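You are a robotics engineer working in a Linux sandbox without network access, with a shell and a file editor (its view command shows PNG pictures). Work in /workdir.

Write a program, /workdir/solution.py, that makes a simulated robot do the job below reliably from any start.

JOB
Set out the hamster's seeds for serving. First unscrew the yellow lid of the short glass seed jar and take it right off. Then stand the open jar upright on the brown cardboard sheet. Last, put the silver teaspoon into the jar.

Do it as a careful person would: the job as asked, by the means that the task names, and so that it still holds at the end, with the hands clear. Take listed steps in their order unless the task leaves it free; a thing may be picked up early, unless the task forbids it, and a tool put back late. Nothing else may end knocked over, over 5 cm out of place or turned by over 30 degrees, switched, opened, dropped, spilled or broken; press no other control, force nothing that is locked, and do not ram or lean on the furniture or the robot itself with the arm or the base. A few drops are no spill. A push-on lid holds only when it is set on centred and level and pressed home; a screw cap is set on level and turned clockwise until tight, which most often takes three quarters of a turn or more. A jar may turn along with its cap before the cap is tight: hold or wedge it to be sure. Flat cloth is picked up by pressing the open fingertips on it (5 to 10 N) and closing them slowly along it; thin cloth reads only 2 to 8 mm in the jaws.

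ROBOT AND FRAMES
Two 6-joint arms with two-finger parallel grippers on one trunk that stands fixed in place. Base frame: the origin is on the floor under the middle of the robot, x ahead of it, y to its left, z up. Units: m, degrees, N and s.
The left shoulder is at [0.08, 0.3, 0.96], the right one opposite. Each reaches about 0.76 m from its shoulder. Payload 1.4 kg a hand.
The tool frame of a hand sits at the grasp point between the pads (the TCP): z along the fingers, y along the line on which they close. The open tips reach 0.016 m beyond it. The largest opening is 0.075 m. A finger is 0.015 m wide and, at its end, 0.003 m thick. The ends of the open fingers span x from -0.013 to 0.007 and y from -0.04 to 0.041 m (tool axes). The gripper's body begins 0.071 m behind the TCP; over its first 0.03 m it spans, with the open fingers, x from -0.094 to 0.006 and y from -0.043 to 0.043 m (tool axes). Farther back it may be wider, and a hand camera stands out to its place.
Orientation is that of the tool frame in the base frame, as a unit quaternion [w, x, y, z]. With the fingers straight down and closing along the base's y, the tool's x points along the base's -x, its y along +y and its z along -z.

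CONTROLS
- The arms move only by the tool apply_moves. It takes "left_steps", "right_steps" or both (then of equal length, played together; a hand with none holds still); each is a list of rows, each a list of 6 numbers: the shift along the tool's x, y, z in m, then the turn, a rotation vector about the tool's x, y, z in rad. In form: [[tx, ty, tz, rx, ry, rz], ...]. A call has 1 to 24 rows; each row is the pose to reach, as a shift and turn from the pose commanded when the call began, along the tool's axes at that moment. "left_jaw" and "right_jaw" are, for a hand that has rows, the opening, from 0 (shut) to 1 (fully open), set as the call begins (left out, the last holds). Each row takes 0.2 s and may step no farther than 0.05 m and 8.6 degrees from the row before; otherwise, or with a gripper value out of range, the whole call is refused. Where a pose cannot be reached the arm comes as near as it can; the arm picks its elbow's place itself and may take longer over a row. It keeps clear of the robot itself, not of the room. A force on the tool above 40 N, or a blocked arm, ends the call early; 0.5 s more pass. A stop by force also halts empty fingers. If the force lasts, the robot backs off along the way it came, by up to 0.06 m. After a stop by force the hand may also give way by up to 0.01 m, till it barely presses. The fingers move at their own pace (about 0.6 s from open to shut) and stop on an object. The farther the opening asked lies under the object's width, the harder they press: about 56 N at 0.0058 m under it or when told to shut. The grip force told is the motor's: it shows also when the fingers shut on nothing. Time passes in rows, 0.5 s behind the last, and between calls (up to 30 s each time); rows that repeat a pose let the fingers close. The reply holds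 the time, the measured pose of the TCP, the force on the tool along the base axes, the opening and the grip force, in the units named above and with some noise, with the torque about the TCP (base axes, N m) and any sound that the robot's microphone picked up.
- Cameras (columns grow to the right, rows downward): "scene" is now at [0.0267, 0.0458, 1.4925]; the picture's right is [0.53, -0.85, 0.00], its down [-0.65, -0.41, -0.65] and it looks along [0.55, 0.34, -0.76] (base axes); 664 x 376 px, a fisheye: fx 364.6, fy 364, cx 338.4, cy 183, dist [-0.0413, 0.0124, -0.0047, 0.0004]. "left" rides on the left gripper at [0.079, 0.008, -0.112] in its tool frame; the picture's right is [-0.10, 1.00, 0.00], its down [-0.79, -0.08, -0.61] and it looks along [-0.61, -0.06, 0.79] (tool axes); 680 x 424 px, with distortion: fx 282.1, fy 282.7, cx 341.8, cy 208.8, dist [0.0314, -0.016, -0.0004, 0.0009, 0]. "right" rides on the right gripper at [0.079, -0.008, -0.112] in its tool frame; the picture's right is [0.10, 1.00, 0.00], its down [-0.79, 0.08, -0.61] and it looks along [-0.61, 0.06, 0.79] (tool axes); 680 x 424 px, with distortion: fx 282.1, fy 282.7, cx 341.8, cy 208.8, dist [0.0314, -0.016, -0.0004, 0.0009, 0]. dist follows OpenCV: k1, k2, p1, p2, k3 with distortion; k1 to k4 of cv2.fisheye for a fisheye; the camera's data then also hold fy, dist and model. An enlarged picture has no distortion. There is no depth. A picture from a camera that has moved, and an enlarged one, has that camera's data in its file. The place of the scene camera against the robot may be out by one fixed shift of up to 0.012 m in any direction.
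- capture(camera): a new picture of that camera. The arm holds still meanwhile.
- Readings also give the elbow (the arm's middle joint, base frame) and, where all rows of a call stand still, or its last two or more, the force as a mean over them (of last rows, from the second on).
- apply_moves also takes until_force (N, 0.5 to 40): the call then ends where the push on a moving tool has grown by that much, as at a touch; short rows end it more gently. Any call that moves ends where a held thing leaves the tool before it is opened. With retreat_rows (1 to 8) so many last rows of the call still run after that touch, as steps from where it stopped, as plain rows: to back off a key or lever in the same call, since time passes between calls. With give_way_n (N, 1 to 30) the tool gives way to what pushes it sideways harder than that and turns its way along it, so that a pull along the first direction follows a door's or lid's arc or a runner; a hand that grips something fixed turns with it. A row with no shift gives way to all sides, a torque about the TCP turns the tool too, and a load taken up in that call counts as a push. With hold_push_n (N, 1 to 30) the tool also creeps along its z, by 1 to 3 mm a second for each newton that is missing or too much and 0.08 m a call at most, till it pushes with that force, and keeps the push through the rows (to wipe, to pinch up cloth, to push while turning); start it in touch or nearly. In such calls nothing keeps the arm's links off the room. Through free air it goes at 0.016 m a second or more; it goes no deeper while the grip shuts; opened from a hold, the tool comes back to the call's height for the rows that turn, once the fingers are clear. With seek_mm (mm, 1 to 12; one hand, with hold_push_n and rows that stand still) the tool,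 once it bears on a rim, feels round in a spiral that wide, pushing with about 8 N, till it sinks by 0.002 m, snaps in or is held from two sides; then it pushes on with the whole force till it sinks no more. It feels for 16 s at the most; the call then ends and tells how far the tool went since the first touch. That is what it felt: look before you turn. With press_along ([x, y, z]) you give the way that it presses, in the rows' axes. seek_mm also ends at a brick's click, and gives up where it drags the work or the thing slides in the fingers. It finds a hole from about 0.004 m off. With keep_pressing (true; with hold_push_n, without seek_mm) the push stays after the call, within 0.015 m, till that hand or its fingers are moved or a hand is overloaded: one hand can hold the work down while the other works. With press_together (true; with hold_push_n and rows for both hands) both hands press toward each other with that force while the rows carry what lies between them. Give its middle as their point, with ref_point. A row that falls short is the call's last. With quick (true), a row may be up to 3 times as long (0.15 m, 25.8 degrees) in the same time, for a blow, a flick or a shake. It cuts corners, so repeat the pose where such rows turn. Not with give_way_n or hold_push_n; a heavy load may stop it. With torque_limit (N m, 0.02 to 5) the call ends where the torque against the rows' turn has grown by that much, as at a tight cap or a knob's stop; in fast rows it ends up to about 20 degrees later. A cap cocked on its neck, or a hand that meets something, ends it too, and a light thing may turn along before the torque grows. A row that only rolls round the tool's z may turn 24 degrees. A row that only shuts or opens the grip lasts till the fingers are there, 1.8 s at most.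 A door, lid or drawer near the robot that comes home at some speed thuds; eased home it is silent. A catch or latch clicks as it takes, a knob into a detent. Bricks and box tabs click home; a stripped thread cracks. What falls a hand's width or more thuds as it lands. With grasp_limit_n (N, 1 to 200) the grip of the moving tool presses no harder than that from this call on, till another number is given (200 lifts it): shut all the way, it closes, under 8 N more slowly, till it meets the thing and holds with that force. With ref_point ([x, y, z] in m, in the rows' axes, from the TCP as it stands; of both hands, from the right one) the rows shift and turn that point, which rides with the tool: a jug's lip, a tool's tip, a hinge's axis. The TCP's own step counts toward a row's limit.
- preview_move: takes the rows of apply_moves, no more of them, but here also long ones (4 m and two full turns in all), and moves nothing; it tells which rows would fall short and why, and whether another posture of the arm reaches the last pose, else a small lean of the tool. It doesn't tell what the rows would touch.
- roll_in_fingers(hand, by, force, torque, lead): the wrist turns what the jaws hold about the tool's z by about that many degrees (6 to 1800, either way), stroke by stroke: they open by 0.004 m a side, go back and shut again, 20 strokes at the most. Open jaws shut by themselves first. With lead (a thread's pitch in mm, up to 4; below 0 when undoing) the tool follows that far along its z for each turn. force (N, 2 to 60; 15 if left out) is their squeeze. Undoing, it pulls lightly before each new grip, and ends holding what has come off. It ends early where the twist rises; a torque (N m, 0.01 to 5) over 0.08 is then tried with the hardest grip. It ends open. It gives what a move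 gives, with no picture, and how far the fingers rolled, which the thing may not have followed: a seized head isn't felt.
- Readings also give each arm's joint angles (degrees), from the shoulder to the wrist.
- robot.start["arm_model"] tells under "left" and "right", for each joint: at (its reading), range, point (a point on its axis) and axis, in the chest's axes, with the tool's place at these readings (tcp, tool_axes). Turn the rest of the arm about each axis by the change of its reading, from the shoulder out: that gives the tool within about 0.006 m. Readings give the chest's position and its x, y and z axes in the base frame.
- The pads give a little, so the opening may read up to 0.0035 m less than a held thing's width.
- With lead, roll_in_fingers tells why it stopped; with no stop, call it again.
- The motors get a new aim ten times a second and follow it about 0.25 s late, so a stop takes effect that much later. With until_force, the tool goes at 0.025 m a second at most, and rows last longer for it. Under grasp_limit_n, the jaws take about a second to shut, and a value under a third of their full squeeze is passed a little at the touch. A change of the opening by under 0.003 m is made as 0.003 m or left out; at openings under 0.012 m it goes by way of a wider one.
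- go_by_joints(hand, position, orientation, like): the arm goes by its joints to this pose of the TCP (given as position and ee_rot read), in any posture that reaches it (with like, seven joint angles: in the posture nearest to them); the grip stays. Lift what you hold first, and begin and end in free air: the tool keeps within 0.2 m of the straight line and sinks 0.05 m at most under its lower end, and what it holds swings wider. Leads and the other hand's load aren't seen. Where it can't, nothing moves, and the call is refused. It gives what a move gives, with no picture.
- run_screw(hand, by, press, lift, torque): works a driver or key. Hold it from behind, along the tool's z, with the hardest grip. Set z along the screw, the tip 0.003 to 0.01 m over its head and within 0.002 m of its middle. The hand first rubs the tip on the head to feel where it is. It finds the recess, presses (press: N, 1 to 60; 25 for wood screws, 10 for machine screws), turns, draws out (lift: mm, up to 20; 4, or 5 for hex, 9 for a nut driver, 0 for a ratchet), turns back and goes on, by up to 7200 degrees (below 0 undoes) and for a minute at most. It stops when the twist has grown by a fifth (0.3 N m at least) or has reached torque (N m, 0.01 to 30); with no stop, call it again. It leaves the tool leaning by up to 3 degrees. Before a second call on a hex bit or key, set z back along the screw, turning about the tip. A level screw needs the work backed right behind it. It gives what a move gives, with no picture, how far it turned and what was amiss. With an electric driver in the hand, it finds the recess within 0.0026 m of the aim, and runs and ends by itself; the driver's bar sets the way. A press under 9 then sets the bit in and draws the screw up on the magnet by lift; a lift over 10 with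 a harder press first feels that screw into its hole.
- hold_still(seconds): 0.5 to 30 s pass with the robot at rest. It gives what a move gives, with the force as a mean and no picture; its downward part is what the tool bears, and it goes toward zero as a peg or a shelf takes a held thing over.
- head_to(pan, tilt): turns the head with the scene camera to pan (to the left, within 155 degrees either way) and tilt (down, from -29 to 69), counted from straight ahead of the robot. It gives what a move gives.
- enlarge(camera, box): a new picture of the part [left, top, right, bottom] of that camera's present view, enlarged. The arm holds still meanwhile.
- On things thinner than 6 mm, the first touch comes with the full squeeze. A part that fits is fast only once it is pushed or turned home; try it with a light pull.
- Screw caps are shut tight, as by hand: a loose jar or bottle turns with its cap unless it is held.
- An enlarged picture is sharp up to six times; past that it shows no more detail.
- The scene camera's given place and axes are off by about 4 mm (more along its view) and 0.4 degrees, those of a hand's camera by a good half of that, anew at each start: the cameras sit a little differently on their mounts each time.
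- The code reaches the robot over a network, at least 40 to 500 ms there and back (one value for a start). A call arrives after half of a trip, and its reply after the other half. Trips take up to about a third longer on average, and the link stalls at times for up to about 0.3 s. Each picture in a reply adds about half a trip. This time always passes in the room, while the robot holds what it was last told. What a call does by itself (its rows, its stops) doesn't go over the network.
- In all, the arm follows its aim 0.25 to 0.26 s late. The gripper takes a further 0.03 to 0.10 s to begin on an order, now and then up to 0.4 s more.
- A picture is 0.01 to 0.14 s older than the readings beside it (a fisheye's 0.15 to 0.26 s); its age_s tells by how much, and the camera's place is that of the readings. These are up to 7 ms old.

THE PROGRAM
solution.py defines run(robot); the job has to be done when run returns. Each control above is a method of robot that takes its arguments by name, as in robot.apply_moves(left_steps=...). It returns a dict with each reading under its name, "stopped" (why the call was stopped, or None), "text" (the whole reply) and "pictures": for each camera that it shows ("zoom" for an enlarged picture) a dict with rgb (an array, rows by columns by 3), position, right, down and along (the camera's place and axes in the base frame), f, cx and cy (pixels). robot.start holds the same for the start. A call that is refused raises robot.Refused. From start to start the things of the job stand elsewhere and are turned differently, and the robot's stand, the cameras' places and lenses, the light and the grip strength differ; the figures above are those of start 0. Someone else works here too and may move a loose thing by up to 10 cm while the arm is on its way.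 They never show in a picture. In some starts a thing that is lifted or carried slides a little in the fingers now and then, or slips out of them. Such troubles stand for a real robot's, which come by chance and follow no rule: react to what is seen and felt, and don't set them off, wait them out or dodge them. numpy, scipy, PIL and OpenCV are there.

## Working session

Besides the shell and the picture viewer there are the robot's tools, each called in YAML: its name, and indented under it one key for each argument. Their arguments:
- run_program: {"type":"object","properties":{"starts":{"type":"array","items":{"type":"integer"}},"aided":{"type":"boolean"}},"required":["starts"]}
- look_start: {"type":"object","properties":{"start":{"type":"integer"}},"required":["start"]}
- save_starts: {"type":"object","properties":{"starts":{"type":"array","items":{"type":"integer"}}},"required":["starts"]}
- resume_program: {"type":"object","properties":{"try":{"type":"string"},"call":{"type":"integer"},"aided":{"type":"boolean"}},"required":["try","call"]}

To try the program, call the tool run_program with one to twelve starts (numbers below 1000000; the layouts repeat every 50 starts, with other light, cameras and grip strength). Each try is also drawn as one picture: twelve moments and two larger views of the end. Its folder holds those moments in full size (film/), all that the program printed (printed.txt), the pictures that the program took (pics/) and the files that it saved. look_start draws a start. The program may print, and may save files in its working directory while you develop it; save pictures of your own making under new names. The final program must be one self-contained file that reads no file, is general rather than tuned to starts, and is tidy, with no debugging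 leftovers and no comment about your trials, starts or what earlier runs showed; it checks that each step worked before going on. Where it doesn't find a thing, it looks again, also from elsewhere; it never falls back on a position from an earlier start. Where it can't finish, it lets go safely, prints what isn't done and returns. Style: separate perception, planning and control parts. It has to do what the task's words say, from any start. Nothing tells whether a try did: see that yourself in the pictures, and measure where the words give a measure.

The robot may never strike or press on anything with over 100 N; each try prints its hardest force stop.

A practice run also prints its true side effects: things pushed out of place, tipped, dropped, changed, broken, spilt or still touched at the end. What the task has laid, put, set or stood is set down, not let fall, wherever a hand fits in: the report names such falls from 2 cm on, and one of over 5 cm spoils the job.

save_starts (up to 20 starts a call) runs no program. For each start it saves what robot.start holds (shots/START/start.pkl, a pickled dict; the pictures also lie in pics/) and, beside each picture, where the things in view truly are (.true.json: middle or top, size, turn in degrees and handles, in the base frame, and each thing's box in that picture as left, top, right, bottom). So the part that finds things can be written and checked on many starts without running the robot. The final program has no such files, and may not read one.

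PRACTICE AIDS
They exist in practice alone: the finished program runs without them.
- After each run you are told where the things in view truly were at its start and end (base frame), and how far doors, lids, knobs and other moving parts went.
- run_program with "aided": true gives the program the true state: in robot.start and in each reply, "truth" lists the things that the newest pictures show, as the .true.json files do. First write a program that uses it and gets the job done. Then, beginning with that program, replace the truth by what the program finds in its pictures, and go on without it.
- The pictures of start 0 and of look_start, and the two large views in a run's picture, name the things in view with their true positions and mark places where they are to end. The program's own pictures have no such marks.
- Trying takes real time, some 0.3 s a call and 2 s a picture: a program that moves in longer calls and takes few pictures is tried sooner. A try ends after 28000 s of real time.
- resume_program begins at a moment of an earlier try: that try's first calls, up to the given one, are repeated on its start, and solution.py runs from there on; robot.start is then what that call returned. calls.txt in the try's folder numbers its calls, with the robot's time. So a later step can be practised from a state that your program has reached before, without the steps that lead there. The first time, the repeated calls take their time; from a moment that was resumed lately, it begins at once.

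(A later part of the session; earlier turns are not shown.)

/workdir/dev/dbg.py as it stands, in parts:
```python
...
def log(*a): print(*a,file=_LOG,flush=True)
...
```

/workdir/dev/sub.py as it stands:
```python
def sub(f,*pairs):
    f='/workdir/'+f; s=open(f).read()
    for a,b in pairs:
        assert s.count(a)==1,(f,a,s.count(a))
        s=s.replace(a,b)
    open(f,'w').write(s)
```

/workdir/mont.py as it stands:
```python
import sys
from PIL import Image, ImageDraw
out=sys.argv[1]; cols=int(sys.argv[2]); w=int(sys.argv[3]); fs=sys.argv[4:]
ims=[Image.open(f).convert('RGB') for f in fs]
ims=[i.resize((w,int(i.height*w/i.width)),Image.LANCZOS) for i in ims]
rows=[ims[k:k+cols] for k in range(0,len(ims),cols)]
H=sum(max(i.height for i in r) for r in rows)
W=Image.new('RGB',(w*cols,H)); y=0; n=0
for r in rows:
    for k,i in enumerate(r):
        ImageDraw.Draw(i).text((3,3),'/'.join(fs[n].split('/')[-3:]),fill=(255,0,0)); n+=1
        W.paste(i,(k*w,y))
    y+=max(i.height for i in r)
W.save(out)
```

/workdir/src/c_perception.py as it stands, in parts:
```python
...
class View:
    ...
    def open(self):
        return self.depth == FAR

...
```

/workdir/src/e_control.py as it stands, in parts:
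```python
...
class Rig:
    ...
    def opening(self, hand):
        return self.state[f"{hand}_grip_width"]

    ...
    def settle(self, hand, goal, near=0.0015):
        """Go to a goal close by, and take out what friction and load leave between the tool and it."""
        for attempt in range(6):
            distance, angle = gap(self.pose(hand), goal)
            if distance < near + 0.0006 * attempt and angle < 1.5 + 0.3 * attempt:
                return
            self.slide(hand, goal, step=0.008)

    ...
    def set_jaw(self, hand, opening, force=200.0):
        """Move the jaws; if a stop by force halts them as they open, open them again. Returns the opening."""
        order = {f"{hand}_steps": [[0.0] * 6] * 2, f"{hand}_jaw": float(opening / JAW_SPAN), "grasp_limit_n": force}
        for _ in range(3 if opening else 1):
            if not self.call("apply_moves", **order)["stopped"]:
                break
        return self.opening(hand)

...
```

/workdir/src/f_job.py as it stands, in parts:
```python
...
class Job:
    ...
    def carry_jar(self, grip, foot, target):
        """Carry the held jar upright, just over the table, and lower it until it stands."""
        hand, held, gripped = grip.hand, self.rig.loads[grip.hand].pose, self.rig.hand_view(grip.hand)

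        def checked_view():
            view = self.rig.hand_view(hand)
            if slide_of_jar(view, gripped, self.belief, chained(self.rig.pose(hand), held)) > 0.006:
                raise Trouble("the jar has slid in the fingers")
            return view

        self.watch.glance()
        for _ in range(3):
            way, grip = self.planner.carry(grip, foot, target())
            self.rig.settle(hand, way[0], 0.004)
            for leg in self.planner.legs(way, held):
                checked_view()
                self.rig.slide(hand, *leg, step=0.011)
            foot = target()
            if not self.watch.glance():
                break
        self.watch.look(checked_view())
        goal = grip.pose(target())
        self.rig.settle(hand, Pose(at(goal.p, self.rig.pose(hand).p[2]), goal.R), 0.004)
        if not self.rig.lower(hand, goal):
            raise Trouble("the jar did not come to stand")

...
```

```bash
cd /workdir/runs/031_start127 && python3 ../../mont.py /tmp/m.png 3 420 v037_scene.jpg v053_left.jpg v057_left.jpg v115_scene.jpg v131_scene.jpg film/$(ls film | sed -n 5p); ls film
```

```text
00_0s.png
01_30s.png
02_56s.png
03_94s.png
04_118s.png
05_168s.png
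06_208s.png
07_279s.png
08_339s.png
09_440s.png
10_512s.png
11_565s.png
```

View /tmp/m.png

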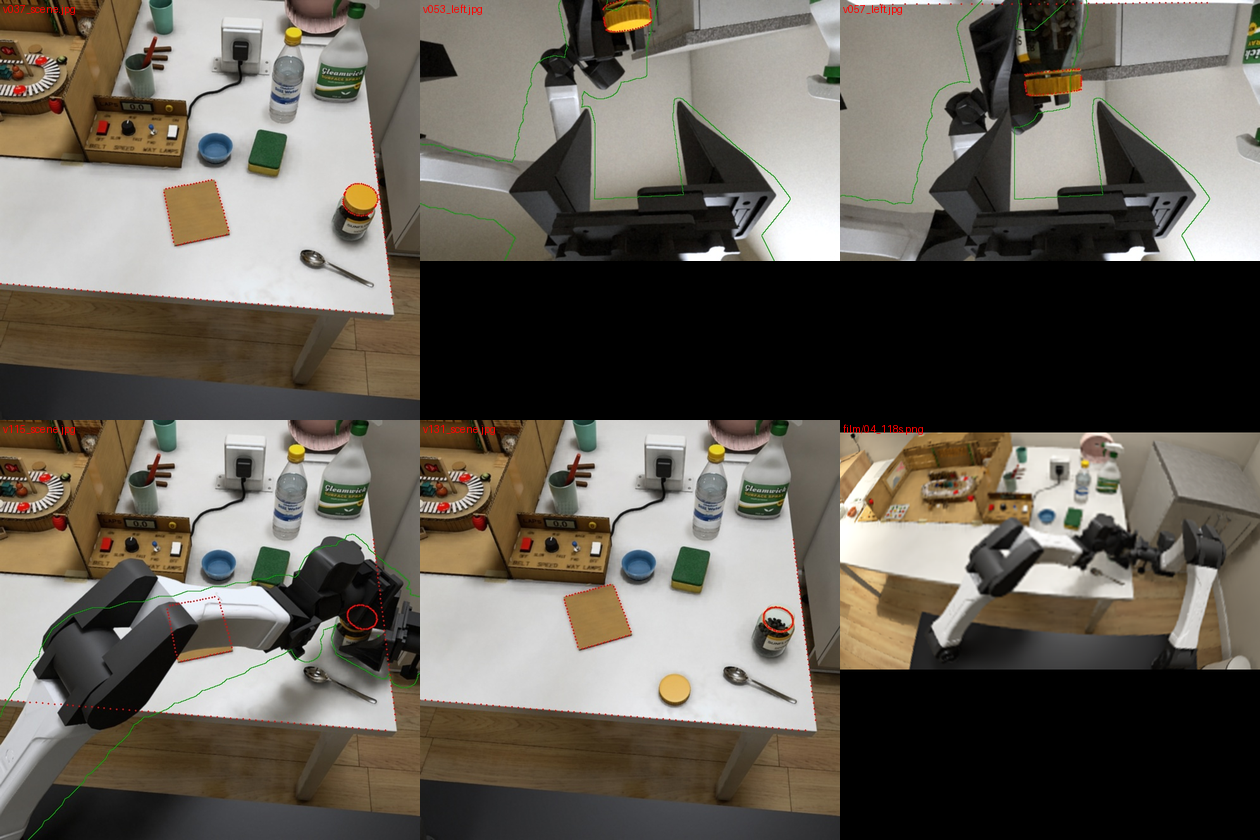

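```bash
cd /workdir && python3 - <<'E'
exec(open('dev/sub.py').read())
sub('src/e_control.py',
('"""Move the jaws; if a stop by force halts them as they open, open them again. Returns the opening."""','"""Move the jaws, again if a stop by force halts them. Returns the opening."""'),
('range(3 if opening else 1)','range(3)'))
E
cat > /tmp/st.py <<'E'
import glob,json,re,sys,numpy as np
np.set_printoptions(precision=2,suppress=True,linewidth=170)
B=sys.argv[1]
for f in sorted(glob.glob(f'runs/{B}*/log.txt')):
    S=[re.match(r'settled (\d+) near(\S+) \[(.*)\] a(\S+)',l) for l in open(f)]; S=[s for s in S if s]
    n=np.array([int(s[1]) for s in S]); e=np.array([np.linalg.norm([float(x) for x in s[3].split()]) for s in S]); ez=np.array([float(s[3].split()[2]) for s in S])
    print(f[5:-8],len(S),'steps',np.bincount(n)[1:],'err mean %.1f max %.1f zmax %.0f'%(e.mean(),e.max(),abs(ez).max()))
E
python3 /tmp/st.py 031; cat > /tmp/st2.py <<'E'
import glob,json,sys,numpy as np
np.set_printoptions(precision=2,suppress=True,linewidth=170)
# effective dead band on reversal: aim change minus achieved change, for free moves that reverse a joint
for f in sorted(glob.glob(f'runs/{sys.argv[1]}*/settle.txt')):
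    R=[json.loads(l) for l in open(f)]
    for h in('left','right'):
        out=[]
        for j in range(6):
            v=[]
            for r in R:
                if r['h']!=h or r['s'] is None or r['n']>2: continue
                d=r['goal'][j]-r['q0'][j]; a=r['q1'][j]-r['q0'][j]
                if abs(d)>.2 and d*r['l0'][j]<0: v.append((a-d)*np.sign(d))
            out.append(f"{np.median(v):5.2f}({len(v):2d})" if v else '         ')
        print(f[5:-11],h[0],*out)
E
python3 /tmp/st2.py 031
```

```text
031_start124 15 steps [11  3  1] err mean 1.6 max 2.4 zmax 2
031_start125 15 steps [7 6 2] err mean 2.0 max 3.5 zmax 3
031_start126 19 steps [10  6  0  3] err mean 2.1 max 4.0 zmax 4
031_start127 26 steps [16  7  2  1] err mean 1.9 max 5.0 zmax 4
031_start128 14 steps [8 3 3] err mean 2.1 max 3.5 zmax 3
031_start129 15 steps [8 4 3] err mean 2.0 max 5.1 zmax 4
031_start150 14 steps [9 1 3 1] err mean 1.6 max 3.7 zmax 3
031_start170 22 steps [11  7  3  1] err mean 2.0 max 5.7 zmax 4
031_start124 l           -0.21( 4) -0.11( 3)  0.16( 3)  0.16( 1) -0.08( 4)
031_start124 r           -0.15( 1)                     -0.31( 1)          
031_start125 l           -0.37( 4)  0.30( 4) -0.24( 1) -0.19( 1)  0.16( 2)
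031_start125 r                      0.21( 2)                              
031_start126 l -0.06( 1) -0.36( 6) -0.14( 6) -0.47( 2)  0.10( 4) -0.10( 1)
031_start126 r           -0.48( 4)            0.72( 1)  0.02( 2) -0.20( 1)
031_start127 l           -0.31( 2) -0.02( 7)  0.66( 2)           -0.01( 1)
031_start127 r           -0.57( 3) -0.07( 1)  0.91( 3) -0.02( 1)  0.32( 1)
031_start128 l -0.26( 1) -0.14( 6) -0.01( 6)  0.41( 1) -0.05( 5)          
031_start128 r           -0.20( 2)                                        
031_start129 l           -0.36( 1) -0.21( 4)                              
031_start129 r           -0.26( 2) -0.15( 1)           -0.27( 1) -0.24( 1)
031_start150 l  0.04( 1)           -0.36( 5)  0.29( 1)  0.30( 2)          
031_start150 r           -1.04( 2)  0.30( 2)  0.05( 1)  0.00( 1)          
031_start170 l           -0.33( 6) -0.11( 6)  0.74( 1) -0.02( 2) -0.24( 1)
031_start170 r           -0.35( 1)  0.43( 2)           -0.09( 3)          
```

```bash
cd /workdir && cat > /tmp/st3.py <<'E'
import glob,json,sys,numpy as np,collections
np.set_printoptions(precision=2,suppress=True,linewidth=170)
BAND=np.array([0.15, 0.55, 0.5, 0.3, 0.3, 0.25])
D=collections.defaultdict(list); shown=0
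for f in sorted(glob.glob(f'runs/{sys.argv[1]}*/settle.txt')):
    R=[json.loads(l) for l in open(f)]; G=collections.defaultdict(list)
    for r in R:
        if r['s'] is None: continue
        q0=np.array(r['q0']); lead=np.array(r['l0']); prev=q0
        for q in np.array(r['qs']): lead=np.clip(lead+5*(q-prev),-BAND,BAND); prev=q
        r['d']=prev-q0; r['c']=prev+lead-r['l0']-q0; r['a']=np.array(r['q1'])-q0; G[r['s']].append(r)
    for k,g in G.items():
        if len(g)>=4 and shown<4:
            shown+=1; print(f[5:-11],k,g[0]['h'])
            for r in g: print('  want',r['d'],'cmd',r['c'],'got',r['a'],'l0',np.array(r['l0']))
E
python3 /tmp/st3.py 031
```

```text
031_start126 19 right
  want [-0.01 -1.71 -0.36  1.53 -0.1   0.29] cmd [-0.07 -2.81 -0.36  1.56 -0.48  0.52] got [ 0.  -0.2 -0.5  0.9  0.   0. ] l0 [ 0.12  0.55 -0.5   0.27  0.08  0.02]
  want [-0.01 -1.51  0.14  0.63 -0.1   0.3 ] cmd [-0.06 -1.51  0.85  0.63 -0.1   0.3 ] got [-0.1 -1.1  0.5  2.6 -0.3  0.2] l0 [ 0.05 -0.55 -0.36  0.3  -0.3   0.25]
  want [ 0.09 -0.41 -0.36 -1.97  0.2   0.1 ] cmd [ 0.15 -0.41 -0.85 -1.97  0.6   0.1 ] got [ 0.2 -0.7  0.  -0.7  0.3  0.3] l0 [ 0.1  -0.55 -0.01 -0.3  -0.1   0.25]
  want [-0.11  0.29 -0.36 -1.27 -0.09 -0.2 ] cmd [-0.3   1.1  -0.36 -1.27 -0.56 -0.5 ] got [-0.2  0.   0.  -1.2 -0.1  0. ] l0 [ 0.04 -0.26 -0.5  -0.3   0.21  0.05]
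031_start126 99 left
  want [-0.19  1.79 -0.64  2.45 -0.6  -0.48] cmd [-0.19  1.79 -0.64  2.45 -0.6  -0.48] got [-0.3  1.  -1.1  2.2 -1.4 -0.9] l0 [-0.15  0.55 -0.5   0.3  -0.3  -0.25]
  want [0.11 0.79 0.46 0.25 0.8  0.42] cmd [0.3  0.79 1.   0.25 0.8  0.5 ] got [0.  2.2 0.6 1.9 1.  0. ] l0 [-0.04  0.55 -0.04  0.3   0.3   0.17]
  want [ 0.11 -1.41 -0.14 -1.65 -0.2   0.42] cmd [ 0.11 -1.41 -0.85 -1.65 -0.6   0.42] got [ 0.1  0.2 -1.3 -1.3 -0.1  0.5] l0 [ 0.15 -0.55  0.36 -0.3   0.1   0.25]
  want [ 0.01 -1.61  1.16 -0.35 -0.1  -0.08] cmd [-0.01 -1.61  1.16 -0.35 -0.1  -0.28] got [ 0.  -1.3  1.  -1.   0.   0. ] l0 [ 0.15 -0.55  0.5  -0.3  -0.3   0.17]
031_start126 138 left
  want [-0.07 -2.13  0.25  1.48 -0.26 -0.09] cmd [-0.29 -3.15  0.78  2.08 -0.67 -0.4 ] got [-0.2 -1.1  0.8  1.2 -0.5  0. ] l0 [ 0.06  0.47 -0.03 -0.3   0.12  0.06]
  want [ 0.13 -1.03 -0.54  0.28  0.25 -0.09] cmd [ 0.3  -1.03 -1.    0.28  0.6  -0.09] got [ 0.2 -0.6 -0.5  2.6  0.2 -0.1] l0 [-0.02 -0.55 -0.05  0.3  -0.06 -0.25]
  want [-0.07 -0.43 -0.04 -2.33  0.05  0.  ] cmd [-0.3  -0.43 -0.04 -2.33  0.05  0.03] got [-0.1 -0.3 -0.1 -0.9  0.1 -0.2] l0 [ 0.08 -0.55 -0.5  -0.3   0.3  -0.24]
  want [ 0.03 -0.13  0.06 -1.43 -0.05  0.2 ] cmd [ 0.18 -0.13  0.37 -1.43 -0.29  0.47] got [ 0.  -0.2  0.  -1.4 -0.2  0.1] l0 [-0.12 -0.55 -0.44 -0.3   0.25 -0.02]
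031_start127 61 left
  want [-0.21  0.05  0.24  0.16  0.04 -0.4 ] cmd [-0.21  0.05  1.22  0.16  0.26 -0.4 ] got [-0.1 -0.1  1.3  0.   0.1 -0.4] l0 [-0.15  0.55 -0.47  0.3  -0.26 -0.25]
  want [-0.11  0.14 -1.05  0.15 -0.06  0.  ] cmd [-0.11  0.14 -1.05  0.15 -0.26  0.  ] got [-0.3  0.3 -0.3  0.1  0.  -0.2] l0 [-0.15  0.55 -0.5   0.3  -0.1  -0.25]
  want [ 0.19 -0.16 -0.74  0.05 -0.06  0.2 ] cmd [ 0.3  -0.96 -0.74  0.05 -0.06  0.5 ] got [ 0.2  0.1 -0.3 -0.3 -0.1  0.5] l0 [ 0.04  0.39 -0.5   0.3  -0.3  -0.05]
  want [-0.01 -0.26 -0.44  0.35  0.04 -0.3 ] cmd [-0.05 -0.26 -0.44  0.35  0.26 -0.5 ] got [-0.1  0.1 -1.   0.5  0.  -0.1] l0 [ 0.14 -0.55 -0.5   0.3  -0.26 -0.05]
```

```bash
cd /workdir && cat src/a_geometry.py src/b_model.py
```

```text
"""Open the seed jar, stand it on the cardboard sheet and put the teaspoon into it."""
import contextlib
import copy
import functools
import heapq
import itertools
from collections import namedtuple

import cv2
import numpy as np
from scipy import ndimage
from scipy.spatial.transform import Rotation, Slerp

# Sizes of the things of the job (m); heights count from the surface they stand on.
JAR_RADIUS, JAR_HEIGHT, JAR_WAIST = 0.033, 0.098, 0.055
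LID_RADIUS, LID_BOTTOM, LID_TOP = 0.028, 0.086, 0.101
COLLAR_RADIUS, COLLAR_HEIGHT = 0.026, 0.0835  # the yellow ring that stays on the jar's neck
SHEET_SIZE, SHEET_THICKNESS = np.array([0.132, 0.106]), 0.004
SPOON_PROFILE = np.array([  # place along the spoon, half width, height
    (-0.069, 0.003, 0.003), (-0.05, 0.0045, 0.002), (-0.035, 0.004, 0.0045), (-0.02, 0.003, 0.0075),
    (0.0, 0.0022, 0.0115), (0.022, 0.002, 0.0125), (0.028, 0.008, 0.011), (0.036, 0.013, 0.01),
    (0.046, 0.0145, 0.0095), (0.058, 0.0118, 0.009), (0.069, 0.004, 0.0085)])
BOWL, SPOON_TIP = np.array([0.046, 0.0, 0.007]), np.array([0.069, 0.0, 0.0085])
SPOON_ENDS = np.array([(-0.045, 0.0, 0.007), BOWL])
USUAL_TABLE_HEIGHT = 0.75
JAW_SPAN = 0.075
HANDS = ("left", "right")
UP = np.array([0.0, 0.0, 1.0])


class Trouble(Exception):
    """A step could not be done."""


# ======================================================================= geometry

Pose = namedtuple("Pose", "p R")


def turn(vector):
    return cv2.Rodrigues(np.asarray(vector, float))[0]


def turn_vector(matrix):
    return Rotation.from_matrix(matrix).as_rotvec()


def about(axis, degrees):
    return turn(np.eye(3)["xyz".index(axis)] * np.radians(degrees))


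def unit(v):
    return v / (np.linalg.norm(v, axis=-1, keepdims=True) + 1e-12)


def level(heading):
    """Horizontal unit vector(s) for a heading in degrees."""
    a = np.radians(heading)
    return np.stack([np.cos(a), np.sin(a), 0 * a], -1)


def heading_of(v):
    return float(np.degrees(np.arctan2(v[1], v[0])))


def at(xy, z):
    return np.array([xy[0], xy[1], z])


def tool_axes(heading, pitch, roll=0.0):
    """Fingers along `heading`, `pitch` degrees below level; at no roll the camera is underneath."""
    return about("z", heading) @ about("y", 90 + pitch) @ about("z", roll)


def ring(radius, z, degrees=np.arange(0, 360, 20)):
    return radius * level(degrees) + z * UP


def shifted(pose, shift):
    return Pose(pose.p + shift, pose.R)


def backed(pose, distance):
    return shifted(pose, -distance * pose.R[:, 2])


def placed(pose, points):
    """Points (or balls) given in a pose's frame, in the base frame."""
    return np.concatenate([points[..., :3] @ pose.R.T + pose.p, points[..., 3:]], -1)


def within(pose, points):
    """Points of the base frame, in a pose's frame."""
    return (points - pose.p) @ pose.R


def chained(outer, inner):
    return Pose(placed(outer, inner.p), outer.R @ inner.R)


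def relative(outer, pose):
    return Pose(within(outer, pose.p), outer.R.T @ pose.R)


def nudged(pose, error):
    return Pose(pose.p + error[:3], turn(error[3:]) @ pose.R)


def gap(a, b):
    """Distance (m) and angle (degrees) between two poses."""
    return np.linalg.norm(a.p - b.p), np.degrees(np.linalg.norm(turn_vector(a.R.T @ b.R)))


def straight(a, b, step=0.02, degrees=5.0):
    """Poses along the straight way from a (left out) to b."""
    distance, angle = gap(a, b)
    count = int(max(1, np.ceil(distance / step), np.ceil(angle / degrees)))
    parts = np.arange(1, count + 1) / count
    turns = Slerp([0, 1], Rotation.from_matrix([a.R, b.R]))(parts).as_matrix()
    return [Pose(a.p + (b.p - a.p) * s, R) for s, R in zip(parts, turns)]


class Lens:
    """The inner geometry of a picture's camera."""

    def __init__(self, picture):
        self.model = picture.get("model")
        self.dist = np.asarray(picture.get("dist", np.zeros(5)), float)
        self.focal = np.array([picture["f"], picture.get("fy", picture["f"])])
        self.centre = np.array([picture["cx"], picture["cy"]])

    def pixels(self, local):
        x, y, z = np.moveaxis(local, -1, 0)
        if self.model == "fisheye":
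            r = np.hypot(x, y) + 1e-12
            t = np.arctan2(r, z)
            scale = t * np.polyval([*self.dist[::-1], 1], t * t) / r
            return np.stack([x * scale, y * scale], -1) * self.focal + self.centre
        k1, k2, p1, p2, k3 = self.dist
        u, v = x / np.maximum(z, 1e-3), y / np.maximum(z, 1e-3)
        r2 = np.minimum(u * u + v * v, 2.5)
        scale = 1 + k1 * r2 + k2 * r2 ** 2 + k3 * r2 ** 3
        return np.stack([u * scale + 2 * p1 * u * v + p2 * (r2 + 2 * u * u),
                         v * scale + p1 * (r2 + 2 * v * v) + 2 * p2 * u * v], -1) * self.focal + self.centre


class Camera(namedtuple("Camera", "p R lens")):
    """A lens at a place; the columns of R are the picture's right, down and along."""

    def project(self, points):
        return self.lens.pixels(within(self, np.asarray(points)))


class Kinematics:
    """One arm: base yaw, three pitch joints, wrist yaw and wrist roll (angles in degrees)."""

    MASSES = np.array([1.3, 1.0, 0.45, 0.4, 0.6])
    FINGERS_DOWN = np.array([0.0, 0.0, 90.0, 90.0, 90.0, 0.0])

    def __init__(self, model, chest):
        axes = np.array(model["axis"])
        self.real = np.linalg.norm(axes, axis=1) > 0.5
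        self.limits = np.array(model["range"])[self.real]
        self.zero = np.array(model["at"])[self.real]
        self.points, self.axes = np.array(model["point"])[self.real] + chest, unit(axes[self.real])
        self.tool = Pose(np.array(model["tcp"]) + chest,
                         Rotation.from_matrix(np.array(model["tool_axes"]).T).as_matrix())
        self.tool, self.points, self.axes = self.chain(self.FINGERS_DOWN)
        self.zero = self.FINGERS_DOWN
        self.base = self.points[0]

    def chain(self, q):
        """The tool's pose, and each joint's place and axis."""
        R, t, points, axes = np.eye(3), np.zeros(3), [], []
        for point, axis, angle in zip(self.points, self.axes, np.radians(q - self.zero)):
            points.append(R @ point + t)
            axes.append(R @ axis)
            step = turn(axis * angle)
            R, t = R @ step, R @ (point - step @ point) + t
        return Pose(R @ self.tool.p + t, R @ self.tool.R), np.array(points), np.array(axes)

    def forward(self, q):
        return self.chain(q)[0]

    def weight_torques(self, q):
        tool, points, axes = self.chain(q)
        centres = np.array([points[1:3].mean(0), points[2:4].mean(0), points[4], points[5],
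                            (points[5] + tool.p) / 2])
        weights = -9.8 * self.MASSES[:, None] * UP
        return np.array([axes[j] @ np.cross(centres - points[j], weights)[max(j - 1, 0):].sum(0)
                         for j in range(6)])

    def inverse(self, pose):
        """Joint angles for a pose, and the degrees they leave to the nearest limit (below 0: unreachable)."""
        wrist0 = at(self.points[5], self.points[4][2])
        spin = pose.R @ self.tool.R.T
        wrist = pose.p + spin @ (wrist0 - self.tool.p) - self.base
        yaw = heading_of(wrist)
        pitch, swing, roll = Rotation.from_matrix(about("z", -yaw) @ spin).as_euler("YXZ", degrees=True)
        target = (about("z", -yaw) @ wrist + about("y", pitch) @ (self.points[3] - wrist0)
                  + self.base - self.points[1])
        upper, fore = (complex(v[2], v[0]) for v in np.diff(self.points[1:4], axis=0))
        target = complex(target[2], target[0])
        cosine = (abs(target) ** 2 - abs(upper) ** 2 - abs(fore) ** 2) / (2 * abs(upper) * abs(fore))
        bend = np.arccos(np.clip(cosine, -1, 1))
        elbow = bend - np.angle(fore / upper)
        shoulder, elbow = np.degrees([np.angle(target / (upper + fore * np.exp(1j * elbow))), elbow])
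        signs = np.sign([self.axes[0, 2], 1, 1, 1, self.axes[4, 0], self.axes[5, 2]])
        change = np.array([yaw, shoulder, elbow, (pitch + 270) % 360 - 270 - shoulder - elbow, swing, roll])
        q = self.zero + signs * change
        slack = min((q - self.limits[:, 0]).min(), (self.limits[:, 1] - q).min())
        return q, min(slack, np.degrees(bend) - 8, 900 * (1 - cosine) - 1)


# ======================================================================= shapes

def box(xs, ys, zs):
    return np.array(list(itertools.product(xs, ys, zs)))


def hand_parts(opening):
    """Convex parts of a gripper, as corner points in its tool frame."""
    parts = [box((-0.094, 0.004), (-0.047, 0.047), (-0.1, -0.068))]
    for side in (-1, 1):
        sections = [box((top, 0.006), side * (opening / 2 + np.array([0, thick])), [z]) for z, top, thick in
                    ((0.016, -0.011, 0.003), (-0.042, -0.054, 0.02), (-0.062, -0.094, 0.027), (-0.072, -0.094, 0.027))]
        parts += [np.vstack(sections[:2]), np.vstack(sections[1:])]
    return parts


@functools.lru_cache(64)
def hand_balls(opening):
    """Balls (x, y, z, radius) in the tool frame that cover a gripper, its camera and its wrist."""
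    balls = [(0.079, 0, -0.112, 0.02), (0.04, 0, -0.122, 0.012), (-0.044, 0, -0.115, 0.036),
             (-0.044, 0, -0.167, 0.04)]
    balls += [(x, y, -0.082, 0.014) for x in (-0.082, -0.044, -0.005) for y in (-0.034, 0, 0.034)]
    for side in (-1, 1):
        for z, xs, thick in ((0.012, (-0.008, 0.003), 0.004), (-0.012, (-0.025, 0.002), 0.009),
                             (-0.036, (-0.046, -0.022, 0.002), 0.016), (-0.05, (-0.066, 0.002), 0.021),
                             (-0.065, (-0.09, -0.068, -0.044, -0.02, 0.002), 0.025)):
            balls += [(x, side * (opening / 2 + y), z, 0.004) for x in xs for y in {0.003, thick - 0.001}]
    return np.array(balls)


def arm_balls(kinematics, q):
    """Balls (x, y, z, radius) in the base frame that cover an arm's links."""
    points = kinematics.chain(q)[1]
    centres = np.vstack([np.linspace(points[1], points[2], 8), np.linspace(points[2], points[3], 8)])
    radii = np.r_[np.linspace(0.04, 0.055, 8), np.linspace(0.055, 0.045, 8)]
    return np.vstack([np.c_[centres, radii], [*points[4], 0.04]])


def spoon_parts():
    sections = [box([along], (-half, half), (z - 0.001, z + 0.001)) for along, half, z in SPOON_PROFILE]
    return ([np.vstack(pair) for pair in zip(sections[:5], sections[1:6])]
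            + [np.vstack([*sections[5:], box((0.036, 0.056), (0.0,), (0.002,))])])


SHAPES = {  # convex parts of each thing in its own frame, whose origin is on the surface it stands on
    "jar": [np.vstack([ring(JAR_RADIUS, 0), ring(JAR_RADIUS, 0.075), ring(LID_RADIUS, LID_TOP)])],
    "open jar": [np.vstack([ring(JAR_RADIUS, 0), ring(JAR_RADIUS, 0.07), ring(COLLAR_RADIUS, COLLAR_HEIGHT)])],
    "lid": [np.vstack([ring(LID_RADIUS, 0), ring(LID_RADIUS, LID_TOP - LID_BOTTOM)])],
    "sheet": [box((-1, 1), (-1, 1), (0, 1)) * at(SHEET_SIZE / 2, SHEET_THICKNESS)],
    "spoon": spoon_parts(),
}
SPOON_BALLS = np.array([(along, 0, z, half) for along, half, z in SPOON_PROFILE])


def beyond_sheet(sheet, point):
    """How far a point lies outside the border of a sheet with this pose (below zero: inside)."""
    outside = np.abs(within(sheet, point)[:2]) - SHEET_SIZE / 2
    return np.linalg.norm(np.maximum(outside, 0)) + min(outside.max(), 0)


# ======================================================================= estimation

class Belief:
    """One Gaussian over the robot's calibration errors and the places of the things."""

    def __init__(self):
        self.x, self.P, self.index = np.zeros(0), np.zeros((0, 0)), {}

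    def __getitem__(self, name):
        return self.x[self.index[name]]

    def __contains__(self, name):
        return name in self.index

    def having(self, x):
        other = Belief()
        other.x, other.P, other.index = x, self.P, self.index
        return other

    def pose(self, name):
        """Where a thing stands. The table's entry is the x, y and z of its near right corner and its turn;
        the entry of a thing on it is x, y, the height over the table and its turn."""
        x, y, z, yaw = self[name]
        return Pose(np.array([x, y, z + (name != "table") * self["table"][2]]), turn(yaw * UP))

    def reset(self, name, mean, spread):
        if name not in self.index:
            self.index[name] = len(self.x) + np.arange(len(mean))
            self.x, self.P = np.pad(self.x, (0, len(mean))), np.pad(self.P, (0, len(mean)))
        i = self.index[name]
        self.x[i], self.P[i], self.P[:, i] = mean, 0, 0
        self.P[i, i] = np.square(spread)

    def loosen(self, name, spread, keep=1.0):
        """Let an entry drift: it keeps that share of its value and gains that much spread."""
        i = self.index[name]
        self.x[i] *= keep
        self.P[i] *= keep
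        self.P[:, i] *= keep
        self.P[i, i] += np.square(spread)

    def slopes(self, function, names):
        """The value of function(belief) and its derivatives by the named entries."""
        value = function(self)
        slopes = np.zeros((len(value), len(self.x)))
        for i in np.concatenate([self.index[name] for name in set(names)]):
            x = self.x.copy()
            x[i] += 1e-5
            slopes[:, i] = (function(self.having(x)) - value) / 1e-5
        return value, slopes

    def solved(self, slopes, misfit, noise):
        """Mean and covariance after measuring slopes @ (x - mean) = misfit."""
        gain = np.linalg.solve(slopes @ self.P @ slopes.T + noise, slopes @ self.P).T
        P = self.P - gain @ slopes @ self.P
        return self.x + gain @ misfit, (P + P.T) / 2

    def require(self, function, names, spread):
        """Take in that function(belief) is zero, give or take spread."""
        value, slopes = self.slopes(function, names)
        self.x, self.P = self.solved(slopes, -value, np.diag(np.square(spread) * np.ones(len(value))))


class ArmModel:
    """Relates an arm's readings to where its tool truly is: joint offsets, sag and a local rest."""

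    OFFSET_SPREAD = np.radians([0.8, 0.8, 0.8, 2.5, 2.0, 1.5])
    SAG = np.radians([0.0, 0.08, 0.08, 0.6, 0.6, 0.6])
    MOUNT_SPREAD = np.array([0.0012] * 3 + [0.0025] * 3)
    REST_SPREAD = np.array([0.0015] * 3 + [0.005] * 3)

    def __init__(self, name, kinematics, belief):
        self.kinematics = kinematics
        self.names = self.offsets, self.sag, self.rest, self.mount = [
            f"{name} {part}" for part in ("offsets", "sag", "rest", "mount")]
        belief.reset(self.offsets, np.zeros(6), self.OFFSET_SPREAD)
        belief.reset(self.sag, np.ones(6), np.full(6, 0.5))
        belief.reset(self.rest, np.zeros(6), self.REST_SPREAD)
        belief.reset(self.mount, np.zeros(6), self.MOUNT_SPREAD)

    def joint_errors(self, belief, torques):
        return np.degrees(belief[self.offsets] + belief[self.sag] * self.SAG * torques)

    def corrector(self, q, read):
        """A function from a belief to the true pose of the tool for these readings."""
        torques, ideal = self.kinematics.weight_torques(q), self.kinematics.forward(q)

        def true_pose(belief):
            bent = self.kinematics.forward(q + self.joint_errors(belief, torques))
            return nudged(Pose(read.p + bent.p - ideal.p, bent.R @ ideal.R.T @ read.R), belief[self.rest])
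        return true_pose

    def joints_for(self, belief, pose):
        """The joint readings at which the tool truly has this pose, and their slack to the limits."""
        q, slack = self.kinematics.inverse(nudged(pose, -belief[self.rest]))
        q = q - self.joint_errors(belief, self.kinematics.weight_torques(q))
        low, high = self.kinematics.limits.T
        return q, min(slack, (q - low).min(), (high - q).min())

    def sweep(self, a, b):
        """Postures from a (left out) to b, close enough together for one row each."""
        poses = [self.kinematics.forward(q) for q in np.linspace(a, b, 7)]
        distance, angle = 6 * np.max([gap(*pair) for pair in zip(poses, poses[1:])], axis=0)
        return list(np.linspace(a, b, int(max(distance / 0.028, angle / 5, np.abs(b - a).max() / 6)) + 2)[1:])

    def travelled(self, belief, degrees):
        keep = np.exp(-degrees / 60)
        belief.loosen(self.rest, self.REST_SPREAD * np.sqrt(1 - keep ** 2), keep)
```

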